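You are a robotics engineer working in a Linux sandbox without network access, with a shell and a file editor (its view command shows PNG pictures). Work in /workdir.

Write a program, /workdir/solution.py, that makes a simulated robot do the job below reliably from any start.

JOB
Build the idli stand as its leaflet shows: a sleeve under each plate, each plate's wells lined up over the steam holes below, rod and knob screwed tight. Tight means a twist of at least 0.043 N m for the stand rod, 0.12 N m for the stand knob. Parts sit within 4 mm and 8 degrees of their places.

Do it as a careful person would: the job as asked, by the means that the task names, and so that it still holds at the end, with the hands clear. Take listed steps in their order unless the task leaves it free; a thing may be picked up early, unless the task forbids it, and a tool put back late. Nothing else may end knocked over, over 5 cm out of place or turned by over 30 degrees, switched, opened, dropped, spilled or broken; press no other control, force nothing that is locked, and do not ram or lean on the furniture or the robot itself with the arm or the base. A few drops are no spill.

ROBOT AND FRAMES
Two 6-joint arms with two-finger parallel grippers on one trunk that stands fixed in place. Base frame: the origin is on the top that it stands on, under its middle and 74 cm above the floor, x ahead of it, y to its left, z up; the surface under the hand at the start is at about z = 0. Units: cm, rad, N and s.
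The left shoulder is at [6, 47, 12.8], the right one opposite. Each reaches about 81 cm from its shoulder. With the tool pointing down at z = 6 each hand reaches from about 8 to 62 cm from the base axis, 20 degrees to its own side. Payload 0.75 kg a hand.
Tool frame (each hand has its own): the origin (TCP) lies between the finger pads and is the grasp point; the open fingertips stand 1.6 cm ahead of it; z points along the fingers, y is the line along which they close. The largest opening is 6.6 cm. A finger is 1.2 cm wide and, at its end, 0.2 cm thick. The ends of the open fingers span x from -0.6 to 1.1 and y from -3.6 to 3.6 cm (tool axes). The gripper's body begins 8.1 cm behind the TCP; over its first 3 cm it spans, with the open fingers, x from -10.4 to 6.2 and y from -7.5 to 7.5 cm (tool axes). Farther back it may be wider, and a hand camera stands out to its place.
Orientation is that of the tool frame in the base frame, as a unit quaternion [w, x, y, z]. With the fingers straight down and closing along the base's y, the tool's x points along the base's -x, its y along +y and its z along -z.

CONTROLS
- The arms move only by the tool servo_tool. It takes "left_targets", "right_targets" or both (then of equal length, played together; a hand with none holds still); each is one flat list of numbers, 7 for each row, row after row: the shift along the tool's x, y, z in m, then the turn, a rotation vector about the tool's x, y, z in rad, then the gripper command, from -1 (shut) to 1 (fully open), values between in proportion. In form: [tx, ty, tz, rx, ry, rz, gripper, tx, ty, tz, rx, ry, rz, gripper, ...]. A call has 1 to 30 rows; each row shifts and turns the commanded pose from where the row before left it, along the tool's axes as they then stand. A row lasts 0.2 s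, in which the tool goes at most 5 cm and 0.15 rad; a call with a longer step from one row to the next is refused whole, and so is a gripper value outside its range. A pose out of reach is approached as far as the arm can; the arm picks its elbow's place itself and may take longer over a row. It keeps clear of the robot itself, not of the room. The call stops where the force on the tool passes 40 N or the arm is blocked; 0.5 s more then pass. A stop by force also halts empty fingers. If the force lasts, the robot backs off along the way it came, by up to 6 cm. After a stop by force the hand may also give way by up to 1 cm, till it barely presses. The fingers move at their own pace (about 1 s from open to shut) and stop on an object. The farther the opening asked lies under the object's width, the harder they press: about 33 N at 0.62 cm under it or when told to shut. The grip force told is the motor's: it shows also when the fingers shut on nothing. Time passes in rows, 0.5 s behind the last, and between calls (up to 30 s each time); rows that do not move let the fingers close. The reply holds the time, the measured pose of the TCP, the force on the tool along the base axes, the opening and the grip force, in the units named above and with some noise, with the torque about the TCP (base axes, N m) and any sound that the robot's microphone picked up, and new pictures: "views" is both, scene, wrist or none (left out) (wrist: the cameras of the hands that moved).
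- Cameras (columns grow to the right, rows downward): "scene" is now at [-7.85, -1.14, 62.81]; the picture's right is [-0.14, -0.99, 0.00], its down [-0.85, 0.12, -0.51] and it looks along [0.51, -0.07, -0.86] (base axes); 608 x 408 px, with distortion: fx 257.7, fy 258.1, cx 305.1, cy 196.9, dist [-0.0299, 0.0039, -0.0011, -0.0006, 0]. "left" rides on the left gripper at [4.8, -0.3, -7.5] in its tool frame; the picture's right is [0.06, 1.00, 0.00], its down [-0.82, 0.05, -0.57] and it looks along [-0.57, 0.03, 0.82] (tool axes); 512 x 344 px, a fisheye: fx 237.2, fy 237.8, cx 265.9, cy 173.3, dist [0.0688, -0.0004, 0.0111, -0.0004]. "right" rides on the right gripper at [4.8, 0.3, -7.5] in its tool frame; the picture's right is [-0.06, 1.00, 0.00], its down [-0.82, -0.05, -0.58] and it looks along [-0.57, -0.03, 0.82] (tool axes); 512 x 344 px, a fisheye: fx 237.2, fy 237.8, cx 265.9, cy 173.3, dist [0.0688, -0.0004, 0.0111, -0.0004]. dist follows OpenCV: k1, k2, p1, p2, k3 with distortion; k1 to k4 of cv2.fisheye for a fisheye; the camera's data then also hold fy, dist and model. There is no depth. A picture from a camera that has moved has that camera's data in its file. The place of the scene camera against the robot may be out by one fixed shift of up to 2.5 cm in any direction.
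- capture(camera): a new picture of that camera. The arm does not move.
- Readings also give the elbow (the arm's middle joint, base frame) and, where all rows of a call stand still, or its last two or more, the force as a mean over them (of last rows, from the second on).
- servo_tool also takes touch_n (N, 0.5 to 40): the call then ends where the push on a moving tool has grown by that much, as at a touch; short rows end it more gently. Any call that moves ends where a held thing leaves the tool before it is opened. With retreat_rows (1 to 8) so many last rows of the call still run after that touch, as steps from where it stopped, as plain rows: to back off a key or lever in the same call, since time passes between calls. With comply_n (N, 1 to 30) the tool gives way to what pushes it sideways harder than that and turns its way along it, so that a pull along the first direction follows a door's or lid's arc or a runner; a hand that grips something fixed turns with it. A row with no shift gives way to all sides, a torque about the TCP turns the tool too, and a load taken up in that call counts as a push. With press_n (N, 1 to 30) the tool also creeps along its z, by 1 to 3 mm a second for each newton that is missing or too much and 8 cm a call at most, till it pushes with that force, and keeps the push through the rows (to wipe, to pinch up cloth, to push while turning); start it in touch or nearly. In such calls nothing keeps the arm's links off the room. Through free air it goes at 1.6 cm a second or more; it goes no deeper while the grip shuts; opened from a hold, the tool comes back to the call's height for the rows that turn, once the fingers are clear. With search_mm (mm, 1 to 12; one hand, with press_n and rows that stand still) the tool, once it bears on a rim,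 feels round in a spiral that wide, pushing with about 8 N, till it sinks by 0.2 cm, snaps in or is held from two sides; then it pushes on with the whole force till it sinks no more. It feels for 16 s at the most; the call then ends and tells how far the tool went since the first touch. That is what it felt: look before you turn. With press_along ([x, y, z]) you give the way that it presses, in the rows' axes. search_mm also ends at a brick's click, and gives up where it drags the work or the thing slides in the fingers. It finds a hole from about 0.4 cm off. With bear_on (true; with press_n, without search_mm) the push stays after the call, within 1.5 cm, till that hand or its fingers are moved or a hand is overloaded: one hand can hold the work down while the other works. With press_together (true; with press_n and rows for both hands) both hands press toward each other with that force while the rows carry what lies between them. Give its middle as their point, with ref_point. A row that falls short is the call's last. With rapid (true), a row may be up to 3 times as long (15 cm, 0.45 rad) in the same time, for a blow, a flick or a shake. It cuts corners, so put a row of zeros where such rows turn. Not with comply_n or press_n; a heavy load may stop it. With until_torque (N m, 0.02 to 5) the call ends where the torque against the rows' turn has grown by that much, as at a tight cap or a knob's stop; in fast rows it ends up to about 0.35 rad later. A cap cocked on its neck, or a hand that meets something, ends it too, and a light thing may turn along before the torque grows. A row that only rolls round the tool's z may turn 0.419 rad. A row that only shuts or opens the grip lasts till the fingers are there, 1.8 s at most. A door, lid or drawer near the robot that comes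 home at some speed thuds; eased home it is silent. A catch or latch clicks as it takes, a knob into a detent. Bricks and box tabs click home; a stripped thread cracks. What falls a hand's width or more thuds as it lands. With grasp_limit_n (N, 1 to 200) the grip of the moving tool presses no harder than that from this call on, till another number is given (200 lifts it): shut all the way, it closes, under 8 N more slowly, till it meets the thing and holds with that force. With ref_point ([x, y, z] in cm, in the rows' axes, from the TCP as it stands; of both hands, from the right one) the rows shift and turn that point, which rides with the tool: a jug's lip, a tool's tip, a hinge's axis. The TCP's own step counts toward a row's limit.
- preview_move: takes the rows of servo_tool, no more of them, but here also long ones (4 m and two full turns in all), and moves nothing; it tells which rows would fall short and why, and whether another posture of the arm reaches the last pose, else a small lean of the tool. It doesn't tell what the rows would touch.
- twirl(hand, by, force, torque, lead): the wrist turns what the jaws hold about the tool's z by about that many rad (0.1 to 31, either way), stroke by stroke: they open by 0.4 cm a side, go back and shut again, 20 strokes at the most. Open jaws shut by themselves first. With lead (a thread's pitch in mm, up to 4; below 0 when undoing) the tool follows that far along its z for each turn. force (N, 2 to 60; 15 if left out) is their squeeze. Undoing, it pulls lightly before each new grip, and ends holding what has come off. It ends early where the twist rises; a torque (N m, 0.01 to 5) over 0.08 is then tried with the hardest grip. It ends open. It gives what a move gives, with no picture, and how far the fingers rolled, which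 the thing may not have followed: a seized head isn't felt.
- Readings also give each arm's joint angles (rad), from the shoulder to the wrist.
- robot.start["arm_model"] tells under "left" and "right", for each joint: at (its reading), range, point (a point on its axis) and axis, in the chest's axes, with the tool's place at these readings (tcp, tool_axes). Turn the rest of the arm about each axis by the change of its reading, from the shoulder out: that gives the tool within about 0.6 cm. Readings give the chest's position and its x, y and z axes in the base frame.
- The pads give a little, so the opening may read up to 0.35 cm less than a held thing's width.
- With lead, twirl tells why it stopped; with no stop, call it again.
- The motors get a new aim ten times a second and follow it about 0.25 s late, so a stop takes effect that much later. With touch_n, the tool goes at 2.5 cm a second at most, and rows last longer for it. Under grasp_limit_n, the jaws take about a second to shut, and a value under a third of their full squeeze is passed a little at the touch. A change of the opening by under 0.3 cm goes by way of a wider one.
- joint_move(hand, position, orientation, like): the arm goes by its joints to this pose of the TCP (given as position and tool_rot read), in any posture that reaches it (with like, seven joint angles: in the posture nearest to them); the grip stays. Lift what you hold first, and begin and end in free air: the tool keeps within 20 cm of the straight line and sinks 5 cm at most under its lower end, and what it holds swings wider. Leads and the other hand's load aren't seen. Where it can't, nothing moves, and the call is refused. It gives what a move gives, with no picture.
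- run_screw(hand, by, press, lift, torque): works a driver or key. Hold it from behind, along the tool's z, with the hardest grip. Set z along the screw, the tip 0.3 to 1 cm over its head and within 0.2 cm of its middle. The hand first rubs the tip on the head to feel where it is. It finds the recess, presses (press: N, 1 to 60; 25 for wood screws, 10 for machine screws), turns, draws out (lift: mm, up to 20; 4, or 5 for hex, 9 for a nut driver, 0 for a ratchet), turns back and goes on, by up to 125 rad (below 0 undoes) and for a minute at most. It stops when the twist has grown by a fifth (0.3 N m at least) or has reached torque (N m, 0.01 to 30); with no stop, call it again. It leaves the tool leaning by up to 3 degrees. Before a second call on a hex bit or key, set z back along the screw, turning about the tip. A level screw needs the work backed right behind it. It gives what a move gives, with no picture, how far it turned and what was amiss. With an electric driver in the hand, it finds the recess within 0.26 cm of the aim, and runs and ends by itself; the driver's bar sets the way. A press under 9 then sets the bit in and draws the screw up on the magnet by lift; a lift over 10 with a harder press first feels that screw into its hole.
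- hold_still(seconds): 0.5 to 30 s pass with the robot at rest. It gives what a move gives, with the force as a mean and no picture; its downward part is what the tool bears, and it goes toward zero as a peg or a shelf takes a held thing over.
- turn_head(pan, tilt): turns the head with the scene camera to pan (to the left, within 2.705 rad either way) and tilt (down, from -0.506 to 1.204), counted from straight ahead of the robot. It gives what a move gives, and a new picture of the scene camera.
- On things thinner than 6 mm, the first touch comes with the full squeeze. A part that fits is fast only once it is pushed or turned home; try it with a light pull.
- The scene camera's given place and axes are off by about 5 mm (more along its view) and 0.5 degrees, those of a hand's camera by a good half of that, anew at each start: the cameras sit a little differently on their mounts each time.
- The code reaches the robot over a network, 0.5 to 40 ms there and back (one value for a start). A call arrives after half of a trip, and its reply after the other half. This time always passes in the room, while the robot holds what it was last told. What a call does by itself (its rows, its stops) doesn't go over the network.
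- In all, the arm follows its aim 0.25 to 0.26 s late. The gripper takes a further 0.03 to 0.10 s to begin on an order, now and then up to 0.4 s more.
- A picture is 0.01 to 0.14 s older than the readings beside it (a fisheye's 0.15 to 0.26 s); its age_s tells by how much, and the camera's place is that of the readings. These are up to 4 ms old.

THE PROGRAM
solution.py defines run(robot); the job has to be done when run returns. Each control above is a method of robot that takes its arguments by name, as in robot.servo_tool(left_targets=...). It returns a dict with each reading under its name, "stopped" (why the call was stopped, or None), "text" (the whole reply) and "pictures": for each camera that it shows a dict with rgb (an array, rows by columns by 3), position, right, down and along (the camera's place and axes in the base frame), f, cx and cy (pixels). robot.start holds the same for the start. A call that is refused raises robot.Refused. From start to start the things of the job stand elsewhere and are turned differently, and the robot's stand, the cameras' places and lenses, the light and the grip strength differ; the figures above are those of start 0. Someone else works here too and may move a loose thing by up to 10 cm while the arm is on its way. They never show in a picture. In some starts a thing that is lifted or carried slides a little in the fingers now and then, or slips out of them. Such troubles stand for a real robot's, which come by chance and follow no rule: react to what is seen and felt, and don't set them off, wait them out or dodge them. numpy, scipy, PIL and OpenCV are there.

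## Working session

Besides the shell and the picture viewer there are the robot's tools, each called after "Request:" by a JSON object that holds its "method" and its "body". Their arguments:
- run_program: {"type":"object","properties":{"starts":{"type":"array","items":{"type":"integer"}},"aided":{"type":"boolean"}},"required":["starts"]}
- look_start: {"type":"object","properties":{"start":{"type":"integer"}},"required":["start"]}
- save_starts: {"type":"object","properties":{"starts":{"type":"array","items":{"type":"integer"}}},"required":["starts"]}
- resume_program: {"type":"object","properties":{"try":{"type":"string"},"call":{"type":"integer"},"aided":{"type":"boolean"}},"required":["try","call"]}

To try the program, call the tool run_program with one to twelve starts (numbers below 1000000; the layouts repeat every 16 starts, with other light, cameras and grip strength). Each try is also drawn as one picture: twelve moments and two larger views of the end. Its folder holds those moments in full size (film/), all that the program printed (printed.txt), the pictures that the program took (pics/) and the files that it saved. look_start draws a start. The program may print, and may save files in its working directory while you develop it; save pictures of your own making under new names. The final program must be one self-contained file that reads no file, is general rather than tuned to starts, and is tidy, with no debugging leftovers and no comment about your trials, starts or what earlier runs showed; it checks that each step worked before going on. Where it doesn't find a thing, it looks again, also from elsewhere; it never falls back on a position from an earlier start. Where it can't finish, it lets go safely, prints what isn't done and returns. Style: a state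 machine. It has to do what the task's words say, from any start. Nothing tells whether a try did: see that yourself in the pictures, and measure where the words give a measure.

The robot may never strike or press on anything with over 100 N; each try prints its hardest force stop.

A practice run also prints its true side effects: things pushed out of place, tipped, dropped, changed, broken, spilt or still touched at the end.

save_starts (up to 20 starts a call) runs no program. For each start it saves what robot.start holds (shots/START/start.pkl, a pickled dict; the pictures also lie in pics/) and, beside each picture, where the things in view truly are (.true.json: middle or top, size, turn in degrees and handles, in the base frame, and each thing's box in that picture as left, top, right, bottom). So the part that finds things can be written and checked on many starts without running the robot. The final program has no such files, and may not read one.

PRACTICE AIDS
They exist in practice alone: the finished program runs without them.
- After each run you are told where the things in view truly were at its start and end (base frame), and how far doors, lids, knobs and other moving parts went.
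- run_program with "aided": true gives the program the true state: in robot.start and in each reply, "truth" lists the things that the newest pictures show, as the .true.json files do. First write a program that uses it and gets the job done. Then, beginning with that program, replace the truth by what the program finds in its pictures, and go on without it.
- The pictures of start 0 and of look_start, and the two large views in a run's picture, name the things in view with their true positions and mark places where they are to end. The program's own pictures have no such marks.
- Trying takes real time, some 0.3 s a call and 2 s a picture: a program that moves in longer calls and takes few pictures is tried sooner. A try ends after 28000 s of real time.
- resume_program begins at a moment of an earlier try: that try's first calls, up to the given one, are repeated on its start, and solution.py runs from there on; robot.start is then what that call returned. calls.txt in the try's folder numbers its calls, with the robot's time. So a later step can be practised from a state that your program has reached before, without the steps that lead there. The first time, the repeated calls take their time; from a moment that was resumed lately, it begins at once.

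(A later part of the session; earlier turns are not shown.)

```bash
cd /workdir && ls && wc -l src/*.py && cat dev/go.sh && cat dev/build.py
```

```text
dev
pics
runs
shots
solution.py
src
start0
   127 src/10_geometry.py
   282 src/20_camera.py
    83 src/30_model.py
   132 src/40_parts.py
   116 src/42_things.py
   253 src/45_finding.py
    82 src/50_calibration.py
   134 src/55_room.py
   175 src/60_arm.py
   200 src/65_plans.py
   121 src/70_bench.py
   244 src/75_skills.py
   521 src/80_job.py
  2470 total
#!/bin/bash
# go.sh "args for har.main"  -> writes the dev solution.py
cd /workdir; python3 dev/build.py
cat > solution.py <<F
import os; os.environ['OMP_NUM_THREADS']='1'
import sys; sys.path.insert(0,'/workdir/dev')
import har
def run(robot): har.main(robot,$1)
F
import glob,sys
src=''.join(open(f).read() for f in sorted(glob.glob('/workdir/src/*.py')))
open('/workdir/dev/core.py','w').write(src.rstrip()+'\n')
if len(sys.argv)>1: open('/workdir/solution.py','w').write(src.rstrip()+'\n')
```

```bash
cd /workdir && cat src/80_job.py
```

```text
# -------------------------------------------------------------------------- the state machine

PATIENCE = 9                 # troubles with one part before the job is given up
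GIVE = 0.18                  # share of a push on the rod by which the fingers give way


class Job:
    """Each state is a method that does one step, checks it and returns the next state."""

    def __init__(self, robot):
        self.rig, self.bench = Rig(robot), Bench()
        self.hands = [Hand(arm, self.bench) for arm in self.rig.arms]
        self.hand = self.hands[0]       # the hand at work
        self.part = self.grip = None    # what it is to take, and how
        self.aside = None               # where it is to put that down, if it cannot fit it from that grip
        self.taken = False              # whether a part has been lifted and not been seen at rest since
        self.before = None              # the picture of the table before that
        self.seat = self.fall = None    # where its load is to go, and from how high
        self.top = None                 # the top of the rod as that hand has measured it
        self.calibrated = False
        self.over_rod = False           # whether the load would go on the rod if it fell
        self.twist = 0.0                # by how much the plates below the top one are turned off their places
        self.heights = {}               # of rod and knob before they were turned
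        self.tight = set()
        self.misses = 0                 # tries to fit the present load
        self.troubles = Counter()       # by the number of parts on the stand

    @property
    def helper(self):
        return next(hand for hand in self.hands if hand is not self.hand)

    @property
    def wanted(self):
        """The kind of part that goes on next."""
        return ORDER[len(self.bench.stack)]

    def run(self, state):
        while state:
            try:
                state = state()
            except Trouble as trouble:
                print(f"{state.__name__}: {trouble}")
                state = self.recover if self.is_patient() else self.give_up

    def is_patient(self):
        """Counts a trouble and tells whether to go on."""
        self.troubles[len(self.bench.stack)] += 1
        return self.troubles[len(self.bench.stack)] < PATIENCE

    # Getting to know the robot and the table.

    def clear_view(self):
        """Measures the fingers in their cameras and swings both arms up and aside."""
        for arm in self.rig.arms:
            self.rig.calibration.add_fingers(arm.side, find_fingers(self.rig.robot.start["pictures"][arm.side], arm))
            waist = arm.joints[0]
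            drawn_in = placed(pointing(0, [0])[0], 0 * Z, (SHOULDER[arm.side] + 25 * level(waist)) * (1, 1, 0) + 29 * Z)
            arm.follow(arm.model.joints_for(np.array([drawn_in, PARKING[arm.side]])), 23)
        return self.map_table

    def map_table(self):
        self.rig.call("turn_head", pan=0.0, tilt=1.0)
        calibration, view = self.rig.calibration, self.rig.scene_view()
        for fit in find_plates(view, (-5, 70, -75, 65), rough=True):
            calibration.add_plate(fit, 5)
        if len(calibration.marks) < 3:
            raise Trouble("too few plates are in sight")
        calibration.solve()
        view.pose = calibration.scene_pose(view.told)
        self.bench.frame(view)
        self.bench.survey(view)
        return self.calibrate

    def calibrate(self):
        """Each arm looks at the plates on its side in six postures."""
        calibration = self.rig.calibration
        postures = [(-50, 10, 20), (40, 25, 28), (50, 0, 20), (-40, 20, 28), (-30, 25, 21), (60, 5, 25)]
        for hand in self.hands:
            shoulder = SHOULDER[hand.arm.side]
            plates = sorted(calibration.marks, key=lambda mark: apart(mark, shoulder))[:3]
            for index, (aside, tilt, distance) in enumerate(postures):
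                point = np.array([*plates[index // 2][:2], PLATE_FLOOR])
                tools, cost = vantages(hand.arm, self.bench.things, point[None], distance, [tilt], 8, least=4)
                cost += 8 * abs(wrap(heading(tools[:, :3, 1]) - heading(point - shoulder) - (90 + aside) * DEG))
                if np.isfinite(cost).any():
                    hand.go(tools[cost.argmin()], margin=5)
                    view = hand.look(exact=True)
                    for fit in find_plates(view, around(view.eye, 35), rough=True):
                        calibration.add_plate(fit, 7)
                    misses = calibration.solve()
            hand.park()
        if np.median(misses) > 5:
            raise Trouble("the pictures of the plates do not agree")
        self.bench.loose, self.bench.leaflet, self.calibrated = [], None, True
        return self.survey

    def survey(self):
        for hand in (self.hand, self.helper):
            hand.park()
        if not self.calibrated:
            return self.map_table
        view = self.rig.scene_view()
        self.bench.frame(view)
        self.bench.survey(view)
        if not self.taken:
            self.before = view.smooth.astype(np.uint8)
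        return self.choose

    def choose(self):
        """Settles on the next step."""
        stack, load = self.bench.stack, self.hand.arm.load
        if load and (self.aside is not None or self.misses > 4):
            return self.put_down
        if load:
            return self.bring_rod if load.kind == "rod" else self.aim
        if self.taken:
            return self.retrace
        if stack and "rod" not in self.tight:
            return self.hold_foot
        if len(stack) == len(ORDER):
            return self.finish if "knob" in self.tight else self.screw_knob
        return self.plan if self.bench.foot and self.candidates() else self.search

    def candidates(self):
        return [part for part in self.bench.loose if part.kind == self.wanted and part.failures < 5]

    # Parts that are lost, or that do not rest in the usual way.

    def views_of(self, place, distance):
        """Pictures of a place from new sides, by the nearer hand first."""
        for hand in sorted(self.hands, key=lambda hand: apart(place, SHOULDER[hand.arm.side])):
            if hand is not self.hand:
                self.hand.park()
                self.hand = hand
            yield from hand.views_of(place[None], distance, (15, 0, 30, 45), 3)

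    def examine(self, guess, reach=2.5):
        """Looks closely, from two sides, for a part near a guess; returns it if it is the wanted kind."""
        views = list(itertools.islice(self.views_of(guess.middle, 16 if guess.small else 21), 2))
        part = find_fallen(views, guess, reach, self.bench.supports(below=guess.middle[2]))
        is_wanted = part and part.kind == self.wanted
        if is_wanted and self.bench.stack and norm(part.place - self.seats()[0][0, :3, 3]) < 1:
            self.bench.stack.append(part)
        elif part:
            self.bench.enter(part)
        return part if is_wanted else None

    def look_closer(self):
        if not self.examine(self.part):
            self.part.failures += 3
        return self.survey

    def retrace(self):
        """Looks for a part that has fallen where the picture of the table has changed.  The rod
        falls on its tip and topples away from there, unless it drops into the foot or the holder."""
        bench, parted, self.taken = self.bench, self.hand.arm.parted, False
        view = self.rig.scene_view().without(bench.fittings + [bench.leaflet] * bool(bench.leaflet))
        guesses = newcomers(view, self.before, bench.area, bench.supports(), self.wanted)
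        part = next(filter(None, map(self.examine, guesses)), None)
        if self.wanted == "rod" and not part:
            rod = Thing("rod", self.seats()[0][0])
            bench.stack += [rod] * bool(self.hand.find_seated(rod))
            bench.rod_in_holder = not bench.stack
        elif self.wanted == "rod" and (part.middle - parted)[:2] @ part.pose[:2, 2] < 0:
            part.pose = part.pose @ end_over_end(ROD_LENGTH)
        return self.survey

    def search(self):
        """Goes over the table with the cameras of the hands, outward from where the last part was,
        and looks into the dishes as well."""
        bench, kind = self.bench, self.wanted
        bench.loose = [part for part in bench.loose if part.kind != kind]
        small = bench.foot and kind in TUMBLES
        dishes = (bench.plates[-1:] or [bench.foot]) + [part for part in bench.loose if part.kind == "plate"]
        if small and any(self.examine(Thing(kind, raised(dish.pose, 1)), 5.6) for dish in dishes):
            return self.survey
        near, far, right, left = bench.area
        spots = [np.array([x, y, 1.0]) for x in np.linspace(near + 10, far - 10, 4)
                 for y in np.linspace(right + 10, left - 10, 6)]
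        for spot in sorted(spots, key=lambda spot: apart(spot, self.hand.arm.parted)):
            for view in itertools.islice(self.views_of(spot, 26), 1):
                area = bench.on_table(around(spot, 18))
                if small:
                    clear = view.without([thing for thing in bench.solids if not thing.small and thing.kind != "holder"])
                    guesses = [Thing(kind, standing(*place[:2])) for place in grey_spots(clear, area, 1.4, 2.0, 0.25)]
                else:
                    bench.take_in(view, area)
                    guesses = [Thing(kind, at) for at in plate_spots(view, area, 1.0) if kind == "plate"]
                if bench.foot and self.candidates() or any(map(self.examine, guesses[:3])):
                    return self.survey
        self.troubles[len(bench.stack)] += PATIENCE // 2
        raise Trouble(f"no {kind if bench.foot else 'foot'} is to be found")

    # Taking a part.

    def seats(self):
        """The poses in which the next part may come to rest, and the height at which it enters."""
        bench = self.bench
        kind, yaws = self.wanted, AZIMUTHS
        if kind == "plate" and bench.plates:
            yaws = heading(bench.plates[-1].pose[:, 0]) - self.twist + WELL_STEP * (np.arange(3) + 0.5)
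        entry = BOSS_TOP if kind == "rod" else bench.rod_top[2] - HANDLING[kind].mouth
        return standing(*bench.foot.place[:2], SEATS[len(bench.stack)], yaws), entry

    def reluctance(self, part):
        """Parts that are in the way, or soon will be, go first, and then those that need a special grip."""
        distance = apart(part.middle, self.bench.foot.place)
        urgent = part.small and distance < 13 or part.askew or part.middle[2] - part.depth > BOARD[2] + 0.3
        return 0.12 * distance + 4 * part.failures - 5 * part.lying - 20 * urgent

    def best_fit(self, part, things):
        """The hand and the grip with which a part is best taken and then fitted, if there are any."""
        options, others = [], [thing for thing in things if thing is not part]
        for hand in self.hands:
            tools, cost = grip_costs(hand.arm, part, others)
            holds = ways_up(part, inverse(tools) @ part.pose)
            fitting, _ = fit_costs(hand.arm, part.kind, holds.reshape(-1, 4, 4), *self.seats(), others)
            cost = cost + fitting.min(1).reshape(holds.shape[:2]).min(0)
            options += [(price, (hand, tool, None)) for price, tool in zip(cost, tools) if np.isfinite(price)]
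        return min(options, key=lambda option: option[0], default=(0, None))[1]

    def best_detour(self, part, things):
        """A hand, a grip and a place to put a part down, from which it can be fitted."""
        others = [thing for thing in things if thing is not part]
        options = [(price, hand, tool) for hand in self.hands if part.small or part.lying
                   for tool, price in zip(*grip_costs(hand.arm, part, others, any_way=True))]
        for _, hand, tool in sorted(options, key=lambda option: option[0])[:6]:
            for rest in free_rests(hand.arm, part, tool, others):
                if self.best_fit(Thing(part.kind, rest), others):
                    return hand, tool, rest
        return None

    def plan(self):
        """Chooses the next part, the arm and the grip."""
        tries = [(self.reluctance(part) + extra, part, way) for part in self.candidates()
                 for extra, way in ((0, self.best_fit), (14, self.best_detour))]
        for price, part, way in sorted(tries, key=lambda entry: entry[0]):
            self.part, in_holder = part, part.kind == "rod" and not part.lying
            if not part.examined and not in_holder and (part.lying or part.failures or way == self.best_detour):
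                return self.look_closer
            choice = way(part, self.bench.things)
            if choice:
                self.hand, self.grip, self.aside = choice
                return self.pick
        raise Trouble(f"no {self.wanted} can be taken and fitted")

    def pick(self):
        hand, part = self.hand, self.part
        part.failures, part.examined = part.failures + 1, False
        hold = hand.take_hold(part, self.grip)
        self.bench.loose.remove(part)
        self.bench.rod_in_holder &= part.kind != "rod"
        hand.arm.load, self.misses, self.taken = Thing(part.kind, hold), 0, True
        hand.draw(7 * Z)
        hand.look()
        slid = part.place[2] + 7 - hand.held.place[2]
        if slid > 1.5:
            hand.draw(slid * Z)
        return self.choose

    def put_down(self):
        """Sets the load down on the place chosen for it, or else where it was taken."""
        hand, part = self.hand, self.part
        if self.aside is not None:
            part.pose = self.aside
        goal = part.pose @ inverse(hand.arm.load.pose)
        hand.go(raised(goal, 7))
        hand.arm.home_in(raised(goal, 4), hand.arm.load.place, 0.1)
        hand.arm.slide(raised(goal, 0.1), 4, free=False)
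        self.bench.loose.append(part)
        self.bench.rod_in_holder |= part.kind == "rod" and not part.lying
        self.taken = False
        hand.let_go(part.kind)
        raise Trouble(f"the {part.kind} was put down to be taken anew")

    def choose_seat(self):
        """Settles how the load is to go on; returns the tool's pose as it enters."""
        arm, (seats, entry) = self.hand.arm, self.seats()
        holds = ways_up(self.part, arm.load.pose)
        cost, falls = fit_costs(arm, arm.load.kind, holds, seats, entry, self.bench.things)
        way, spin = cheapest(list(np.ndindex(cost.shape)), cost, f"fit the {arm.load.kind}")
        arm.load.pose, self.part.pose = holds[way], ways_up(self.part, self.part.pose)[way]
        self.seat, self.fall = seats[spin], falls[way, spin]
        return raised(self.seat, entry - self.seat[2, 3]) @ inverse(arm.load.pose)

    # The rod.

    def tip_at(self, height, aside=0 * Z):
        """The tool's pose when the tip of the rod is so high over the hole of the foot, and so far beside it."""
        tip = self.bench.foot.place + (BOSS_TOP + height) * Z + aside
        return pose(tip, self.seat[:3, :3]) @ inverse(self.hand.arm.load.pose)

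    def off_hole(self):
        """The tool's pose from which its camera shows the hole of the foot beside the tip of the rod."""
        return self.tip_at(0) @ pose((0.4, 1.5, -4.5))

    def peck(self, aside, push):
        """Lowers the tip of the rod on the foot, aiming so far below its top; returns how deep it gets."""
        hand, arm = self.hand, self.hand.arm
        hand.find_hole()
        arm.home_in(self.tip_at(0.5, aside), arm.load.place, 0.08, (2.2, 1, 0))
        arm.slide(self.tip_at(-push, aside), 3, free=False)
        return self.bench.foot.place[2] + BOSS_TOP - GIVE * push - hand.held.place[2]

    def bring_rod(self):
        """Holds the rod over the foot and feels, beside the hole, how high the foot is for this arm."""
        self.misses += 1
        self.choose_seat()
        self.hand.go(self.off_hole())
        foot = self.bench.foot
        foot.pose[2, 3] = np.clip(foot.place[2] - self.peck(0.7 * self.hand.arm.tool[:3, 1], 0.6), -0.4, 0.4)
        return self.insert_rod

    def insert_rod(self):
        """Tries the hole where it is seen, and then a little to each side."""
        hand, arm = self.hand, self.hand.arm
        for aside in (0 * Z, 0 * Z, *0.14 * level(np.array([0, 180, 90, 270]) * DEG)):
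            hand.draw(2 * Z)
            arm.slide(self.off_hole())
            if self.peck(aside, 0.85) > 0.25:
                arm.slide(raised(arm.tool, 0.05), 3, free=False)
                self.top, self.bench.foot.pose[2, 3] = self.bench.foot.place, 0
                return self.release
        raise Trouble("the rod does not go into the foot")

    def hold_foot(self):
        """One hand holds the foot, and draws it a little way if the other cannot stand upright over it."""
        bench, foot, options = self.bench, self.bench.foot, []
        shifts = np.vstack([0 * Z] + [length * level(AZIMUTHS) for length in (1.5, 2.5, 3.3, 4, 6, 9, 12)])
        small = np.array([part.middle for part in bench.loose if part.small] + [-99 * X])
        crowding = np.maximum(12 - cdist(foot.place + shifts, small).min(1), 0)
        lengths, others = norm(shifts, axis=1), [thing for thing in bench.things if thing not in (foot, *bench.stack)]
        for hand in self.hands:
            room = Room(hand.arm, others, FULL_OPENING)
            clear = room.gaps(foot.place + np.linspace(0.3 * shifts, shifts, 8)).min(0) > FOOT_RADIUS + 0.4
            farther = norm((foot.place + shifts - SHOULDER[hand.arm.other.side])[:, :2], axis=1)
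            cost = (room.cost(hand.upright_over(foot.place + shifts + 27 * Z)) + np.clip(farther - 59, 0, 6)
                    + 0.4 * lengths + 10 * (lengths > 4.2) + 0.3 * crowding)
            options += [(price, hand, shift) for price, shift in zip(np.where(clear | (lengths == 0), cost, np.inf), shifts)]
        _, self.hand, shift = cheapest(options, [option[0] for option in options], "turn the rod")
        helper, turning = self.helper, Thing("turning hand", shifted(foot.pose, shift))
        tools, cost = grip_costs(helper.arm, foot, bench.things)
        cost += Room(helper.arm, others + [turning], 2).cost(shifted(tools, shift), 0.3)
        helper.take_hold(foot, cheapest(tools, cost, "hold the foot"))
        if shift.any():
            helper.arm.slide(shifted(helper.arm.tool, shift), 4, free=False)
        bench.move_stand(foot.place + shift)
        helper.inspect(foot, near=False)
        bench.move_stand(foot.place)
        foot.pose = standing(*foot.place[:2])
        return self.screw_rod

    def screw_rod(self):
        """Runs the rod in with a light grip, and then turns it with the hardest till the fingers slip."""
        hand = self.hand
        hand.arm.span = HANDLING["rod"].opening
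        top = hand.find_rod_top(hand.upright_over(self.bench.rod_top + 4 * Z))
        to_go, place = top[2] - self.heights.setdefault("rod", top[2]) + SCREWED_IN, top - 2.0 * Z
        hand.straddle(place)
        hand.run_in("rod", place, min(to_go, SCREWED_IN), 15)
        hand.tighten("rod", place, 0.055, 0.15)
        hand.arm.run_rows(rolling(0.9, rate=0.1))
        hand.leave_screw("rod")
        self.helper.let_go("foot")
        self.bench.stack[0].pose[2, 3] = SEATS[0] - SCREWED_IN
        return self.check_rod

    def check_rod(self):
        """A rod that is tight has sunk by the length of its thread."""
        top = self.hand.find_rod_top(self.hand.upright_over(self.bench.rod_top + 4 * Z))
        if self.heights["rod"] - top[2] < SCREWED_IN / 2:
            raise Trouble("the rod has not sunk")
        self.tight.add("rod")
        return self.survey

    # Sleeves, plates and knob.

    def aim(self):
        self.misses += 1
        self.top = self.hand.find_rod_top(raised(self.choose_seat(), 3.5))
        self.seat = shifted(self.seat, self.top - self.bench.rod_top)
        self.seat[:2, 3] = self.top[:2]
        return self.thread

    def tool_at(self, depth):
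        """The tool's pose when the rod's top is so far inside the hole of the load."""
        load = self.hand.arm.load
        return pose(self.top - (HANDLING[load.kind].mouth + depth) * Z, self.seat[:3, :3]) @ inverse(load.pose)

    def entry(self):
        """Where the top of the rod is, seen from the mouth of the load's hole."""
        load = self.hand.held
        return self.top - carry(load.pose, HANDLING[load.kind].mouth * Z)

    def thread(self):
        """Brings the hole of the load over the top of the rod and on to it."""
        hand, arm = self.hand, self.hand.arm
        way = HANDLING[arm.load.kind]
        hand.go(self.tool_at(-3))
        self.over_rod = True
        for heights in ((1.1, 0), (2.3, 1, 0), (2.3, 1, 0)):
            arm.home_in(self.tool_at(-0.5), carry(arm.load.pose, way.mouth * Z), 0.12, heights)
            hand.look()
            if norm(self.entry()[:2]) < 0.17:
                break
        for push in (0.9, 1.4):
            arm.slide(self.tool_at(push), 3, free=False)
            hand.look()
            if self.entry()[2] > way.entered:
                return self.release if arm.load.kind == "knob" else self.lower
        arm.slide(raised(arm.tool, 3.5))
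        self.over_rod = False
        return self.choose

    def lower(self):
        arm = self.hand.arm
        goal = raised(self.seat, self.fall) @ inverse(arm.load.pose)
        start = (arm.tool - goal)[2, 3]
        for height, speed in ((start - 1.5, 3), (1.2, 7), (0, 4), (0, 3)):
            if 0 <= height < (arm.tool - goal)[2, 3] - 0.25:
                arm.slide(raised(goal, height), speed, free=False)
        return self.release

    def release(self):
        kind, stack = self.wanted, self.bench.stack
        stack.append(Thing(kind, standing(*self.top[:2], SEATS[len(stack)], heading(self.seat[:, 0]))))
        self.over_rod = False
        self.hand.let_go(kind)
        return self.check

    def check(self):
        """Looks whether the part sits in its place."""
        bench, part = self.bench, self.bench.stack[-1]
        self.hand.arm.span = FULL_OPENING
        fit = self.hand.find_seated(part)
        if not fit:
            bench.stack.pop()
            raise Trouble(f"the {part.kind} is not on the stand")
        self.taken = False
        if part.kind == "plate":
            part.pose = standing(*part.place, heading(fit.pose[:, 0]))
            if len(bench.plates) > 1:
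                error = wrap(heading(part.pose[:, 0]) - heading(bench.plates[-2].pose[:, 0]) - WELL_STEP / 2, WELL_STEP)
                if max(abs(error), abs(self.twist + error)) > 4.5 * DEG:
                    return self.turn_plate
                self.twist += error
        return self.survey

    def turn_plate(self):
        """Takes the top plate by its rim once more and sets it down as it should be turned."""
        bench, hand, plate = self.bench, self.hand, self.bench.stack[-1]
        if not self.is_patient():
            raise Trouble("a plate does not line up")
        tools, cost = grip_costs(hand.arm, plate, bench.things)
        hold = hand.take_hold(plate, cheapest(tools, cost, "turn the plate"))
        self.top[:2] = plate.place[:2]
        bench.stack.pop()
        hand.arm.load, self.over_rod = Thing("plate", hold), True
        hand.look()
        seats, _ = self.seats()
        self.seat = seats[abs(wrap(heading(seats[:, :, 0]) - heading(hand.held.pose[:, 0]))).argmin()]
        self.seat[:3, 3] = hand.held.place
        hand.arm.slide(raised(self.seat, 0.6) @ inverse(hand.arm.load.pose), 4, free=False)
        hand.look()
        return self.lower

    def screw_knob(self):
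        bench, knob = self.bench, self.bench.stack[-1]
        others = [thing for thing in bench.things if thing not in (knob, bench.stack[0])]
        costs = [Room(hand.arm, others, FULL_OPENING).cost(hand.upright_over(knob.place + np.outer([3, 7], Z))).max()
                 for hand in self.hands]
        hand = self.hand = cheapest(self.hands, costs, "turn the knob")
        hand.arm.span = HANDLING["knob"].opening
        place = hand.find_knob(knob)
        to_go = place[2] - self.heights.setdefault("knob", place[2]) + SCREWED_IN
        place = place + 3.3 * Z
        hand.straddle(place)
        hand.run_in("knob", place, min(to_go, SCREWED_IN), 8)
        hand.tighten("knob", place, 0.18, 0.08)
        hand.leave_screw("knob")
        knob.pose[2, 3] = SEATS[-1] - SCREWED_IN
        return self.check_knob

    def check_knob(self):
        if self.heights["knob"] - self.hand.find_knob(self.bench.stack[-1])[2] < SCREWED_IN / 2:
            raise Trouble("the knob has not sunk")
        self.tight.add("knob")
        return self.survey

    # The ends.

    def recover(self):
        """Frees the hands after a trouble."""
        arm = self.hand.arm
        with contextlib.suppress(Trouble):
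            self.hand.look()
        if self.over_rod and (not arm.load or self.entry()[2] > HANDLING[arm.load.kind].entered):
            return self.release
        self.over_rod = False
        for hand in (self.hand, self.helper):
            hand.back_away()
        return self.survey

    def finish(self):
        print("The idli stand is built.")

    def give_up(self):
        steps = [self.put_down] * bool(self.hand.arm.load)
        for step in steps + [move for hand in self.hands for move in (hand.back_away, hand.park)]:
            with contextlib.suppress(Trouble):
                step()
        left = [f"fit the {kind}" for kind in ORDER[len(self.bench.stack):]]
        left += [f"tighten the {kind}" for kind in ("rod", "knob") if kind not in self.tight]
        print("Not done:", ", ".join(left))


def run(robot):
    job = Job(robot)
    job.run(job.clear_view)
```

```bash
cd /workdir && cat dev/har.py
```

```text
"""dev harness: runs core.Job with logging (trace.txt, log.pkl, job_<call>.pkl)"""
import sys,os,time,pickle,functools,glob,traceback; sys.path.insert(0,'/workdir/dev')
from lib import Rec,load
import core
from core import *
np.set_printoptions(precision=2,suppress=True,linewidth=200)
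S=type('S',(),{})(); S.G=np.eye(4); S.f=None; S.job=None; S.stop=None; S.quiet=0; S.dump=True; S.fits=[]; S.peek=True
NAMES={'plate':'idli plate','sleeve':'spacer sleeve','foot':'idli stand foot','rod':'stand rod','knob':'stand knob'}
def log(*a):
    if S.f: print(f'{S.rob.n:4d}',*a,file=S.f,flush=True)
def tru(kind,near):
    T=[t for t in getattr(S.rob,'lastt',None) or [] if t['name']==NAMES[kind]] if 'lastt' in S.rob.__dict__ else []
    if not T: return None
    t=dict(min(T,key=lambda t:norm(carry(S.G,t['centre'])-near))); t['c']=carry(S.G,t['centre']); return t
def vs(kind,mid):
    t=tru(kind,mid)
    return '' if t is None else f"| true {t['centre']} err {mid-t['c']} yaw {t['yaw']} tilt {t.get('tilt')}"
def gauge_from(T):
    pl=[np.array(t['centre'][:2]) for t in T if t['name']=='idli plate']; M=np.array(S.job.rig.calibration.marks)[:,:2]
    A=np.array([min(pl,key=lambda p:apart(p,m)) for m in M])
    x=least_squares(lambda x:(A@about(2,x[2])[:2,:2].T+x[:2]-M).ravel(),np.zeros(3),loss='soft_l1',f_scale=.1).x
    S.G=standing(x[0],x[1],0,x[2]); log('gauge',x)
class Stop(BaseException): pass
def patch(owner,name,after):
    f=getattr(owner,name)
    @functools.wraps(f)
    def g(*a,**k):
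        r=f(*a,**k)
        try: after(r,*a,**k)
        except Exception: log('LOGERR',traceback.format_exc()[-300:])
        return r
    setattr(owner,name,g)
def state(name):
    f=getattr(Job,name)
    @functools.wraps(f)
    def g(job):
        if S.dump:
            rb,rd=job.rig.robot,job.rig.reading; job.rig.robot=job.rig.reading=None
            pickle.dump((job,name,S.G),open(f'job_{S.rob.n:04d}_{name}.pkl','wb')); job.rig.robot,job.rig.reading=rb,rd
        log(f'== {name} n={len(job.bench.stack)} {job.hand.arm.side} t={job.rig.reading["time_s"]:.0f} real={time.time()-S.t0:.0f}')
        if S.stop and S.stop(job,name): raise Stop
        try: r=f(job)
        except Trouble as e: log('TROUBLE',e); raise
        except Exception as e:
            if not S.dump: raise
            log('CRASH',traceback.format_exc()); raise Trouble('CRASH '+repr(e))
        if name=='calibrate' and S.rob.__dict__.get('lastt'): gauge_from(S.T0)
        if name=='map_table': S.T0=S.rob.__dict__.get('lastt')
        if name=='survey':
            b=job.bench; log('  loose',''.join(p.kind[0].upper() if p.lying else p.kind[0] for p in b.loose),'foot',b.foot and b.foot.place[:2],vs('foot',b.foot.middle+.33*Z) if b.foot else '')
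        if name=='plan' and r==job.pick: log('  ',job.hand.arm.side,job.part.kind,job.part.middle,desc(job.grip),'ASIDE' if job.aside is not None else '')
        return r
    setattr(Job,name,g)
def desc(T): return f'az{heading(np.cross(T[:3,1],Z))/DEG:.0f} t{np.arccos(np.clip(-T[2,2],-1,1))/DEG:.0f}'
def on_plates(r,view,area,**k):
    if k.get('height') and sys._getframe(2).f_code.co_name=='find_seated': log('    plates',[(f.pose[:3,3].round(2).tolist(),'yaw %.1f q%.2f'%(heading(f.pose[:,0])/DEG+30,f.quality),vs('plate',f.pose[:3,3]+1.2*Z)) for f in r])
def on_seek(r,view,shape,guess,slack,enough=0,up=2):
    who=sys._getframe(up).f_code.co_name
    if who in('rate','find_foot') or who=='refit' and sys._getframe(up+2).f_code.co_name!='inspect' or sys._getframe(up+1).f_code.co_name=='find_foot': return
    d=nudge_of(inverse(guess)@r.pose); log(f'    seek {who} q{r.quality:.2f} s{r.shown:.2f} d{d[3:]} r{(d[:3]/DEG).round(1)}'); S.fits.append((S.rob.n,who,r,shape))
def on_look(r,h,exact=False):
    if h.arm.load: p=h.held; m=p.middle; log('    held',p.kind,m,'tilt %.1f yaw %.1f w %.2f'%(np.arccos(min(p.pose[2,2],1))/DEG,heading(p.pose[:,0])/DEG+30,h.arm.opening),vs(p.kind,m))
def on_slide(r,a,goal,*x,**k):
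    t=a.tool; log('    slide',a.side[0],'z %.1f miss'%goal[2,3],t[:3,3]-goal[:3,3],(turn_of(t[:3,:3]@goal[:3,:3].T)/DEG).round(1),'F',a.read('contact_force'))
def on_rows(r,a,steps,**k):
    if steps[:,2].sum()>.5 and abs(steps[:,:2]).max()==0: log('    roll %.1f'%steps[:,2].sum(),k,str(a.rig.reading['stopped'])[:20],'q6 %.2f'%a.joints[5],'M',a.read('moment'),'F',a.read('contact_force'),a.tool[:3,3],a.opening)
def peek(h,tag):
    h.arm.run_rows(np.zeros((4,6))); M=h.arm.read('moment'); h.arm.view(True); T=S.rob.lastt
    log('    TRUE',tag,'M',M,'q6 %.3f'%h.arm.joints[5],[(t['name'][-4:],t['centre'][2],t['yaw']) for t in T if apart(carry(S.G,t['centre']),h.bench.foot.place)<2 and t['centre'][2]>14],[t['centre'] for t in T if t['name']=='stand knob'])
def knob_trials():
    wb,ls=Hand.wind_back,Hand.leave_screw
    def wind_back(h,kind,place):
        if kind=='knob': peek(h,'before wind back'); S.place=place
        wb(h,kind,place)
    def tighten(h,kind,place,torque,rate,old=Hand.tighten):
        if kind=='rod': return old(h,kind,place,torque,rate)
        for torque,opt in [(.16,{}),(.16,{}),(.16,{'press_n':10}),(.25,{}),(.25,{'press_n':15}),(.35,{'press_n':15}),(.5,{'press_n':20})]:
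            try:
                h.wind_back(kind,place); h.shut_on(kind); peek(h,'shut')
                r=h.arm.run_rows(rolling(2.3,rate=.08),until_torque=torque,**opt); peek(h,f'{torque} {opt} {r}')
                if opt: h.arm.aim=h.arm.told
            except Trouble as e: log('TROUBLE',e)
    Hand.wind_back,Hand.tighten=wind_back,tighten
def install():
    for n,f in list(vars(Job).items()):
        if n in STATES: state(n)
    patch(core,'seek_thin',lambda r,v,s,g,*a,**k:on_seek(r,v,s,g,0,0,3)); patch(core,'find_plates',on_plates); patch(core,'pinpoint',lambda r,g,f,w:log('    pinpoint',w,r,vs('knob',r+1.6*Z) if 'knob' in w else ''))
    patch(core,'seek',on_seek); patch(Hand,'look',on_look); patch(Arm,'slide',on_slide); patch(Arm,'run_rows',on_rows)
    patch(core,'intersect',lambda r,g,*a:log('    intersect',r[0],'miss %.2f'%r[1],'moved',r[0]-g,vs('rod',r[0]+(ROD_LENGTH/2*Z if r[0][2]<8 else -ROD_LENGTH/2*Z))))
    patch(Hand,'inspect',lambda r,h,p,near:log('    inspect',p.kind,p.middle,vs(p.kind,p.middle)))
    patch(Calibration,'solve',lambda r,c:log('    solve',len(r),'med %.1f max %.1f'%(np.median(r),r.max())))
    patch(Job,'choose_seat',lambda r,j:log('    seat',desc(r),'fall',j.fall))
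    patch(Job,"peck",lambda r,j,a,p:log('    peck',a,'depth %.2f'%r,'foot',j.bench.foot.place))
    patch(core,'refit',lambda r,v,p,s:sys._getframe(2).f_code.co_name=='inspect' and log('    refit %.2f'%r[0]))
    patch(core,'newcomers',lambda r,*a:log('    newcomers',[p.middle for p in r]))
    patch(Job,'examine',lambda r,j,g,*a:log('    examine',g.middle,'->',r and (r.kind,r.middle,r.pose[:3,2],vs(r.kind,r.middle))))
    patch(Hand,'let_go',lambda r,h,k:log('    let go'))
import re
STATES=set(re.findall(r'self\.(\w+)',' '.join(l for l in open('/workdir/dev/core.py').read().split('class Job')[1].split('\n') if 'return' in l or 'state =' in l)))|{'clear_view'}
STATES={n for n in STATES if callable(vars(Job).get(n)) and vars(Job)[n].__code__.co_argcount==1}-{'seats','choose_seat','missing','entry','is_patient','tip_at','peck','off_hole','candidates'}
def rundir(run): return glob.glob(f'/workdir/runs/{run:03d}_*')[0] if isinstance(run,int) else '/workdir/runs/'+run
def loadjob(run,call,name='*'):
    return pickle.load(open(sorted(glob.glob(f'{rundir(run)}/job_{call:04d}_{name}.pkl'),key=os.path.getmtime)[0],'rb'))
def begin(robot,resume=None,stop=None):
    install(); S.rob=Rec(robot); S.f=open('trace.txt','w'); S.t0=time.time(); S.stop=stop
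    if resume:
        job,name,S.G=loadjob(*resume); job.rig.robot=S.rob; job.rig.reading=robot.start; S.rob.n=resume[1]; open('offset','w').write(str(resume[1]))
        fresh=Job(S.rob)
        for k,v in vars(fresh).items(): vars(job).setdefault(k,v)
        job.troubles=Counter()
        for k,v in vars(fresh.bench).items(): vars(job.bench).setdefault(k,v)
        for a in job.rig.arms: vars(a).setdefault('parted',0*Z)
    else: job,name=Job(S.rob),'clear_view'
    S.job=job; return job,name
def main(robot,resume=None,stop=None,pre=None):
    if pre: pre()
    job,name=begin(robot,resume,stop)
    log('real start',time.time())
    try: job.run(getattr(job,name))
    except Stop: print('stopped')
    except Exception: print(traceback.format_exc()[-600:])
    print('calls',S.rob.n,'real %.0f'%(time.time()-S.t0),'stack',len(job.bench.stack),'troubles',job.troubles)
class Replay:
    Refused=RuntimeError
    def __init__(s,run,call):
        d=rundir(run); s.L=load(d); s.off=int(open(d+'/offset').read()) if os.path.exists(d+'/offset') else 0; s.n=call
        s.start=[e[2] for e in s.L[:call-s.off+1] if 'left_position' in e[2]][-1]
    def __getattr__(s,name):
        if name.startswith('_') or name=='lastt': raise AttributeError(name)
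        def call(**k):
            s.n+=1
            if s.n-s.off>=len(s.L): raise Stop
            e=s.L[s.n-s.off]; assert e[0]==name,(s.n,e[0],name)
            if e[2].get('truth'): s.lastt=e[2]['truth']
            return e[2]
        return call
def replay(run,call,name='*'):
    "job at that call, fed with the logged replies"
    job,name,S.G=loadjob(run,call,name); S.rob=job.rig.robot=Replay(run,call); job.rig.reading=S.rob.start; S.job=job; S.dump=False; S.f=sys.stdout; S.t0=time.time()
    for k,v in vars(Job(S.rob)).items(): vars(job).setdefault(k,v)
    return job,name
```

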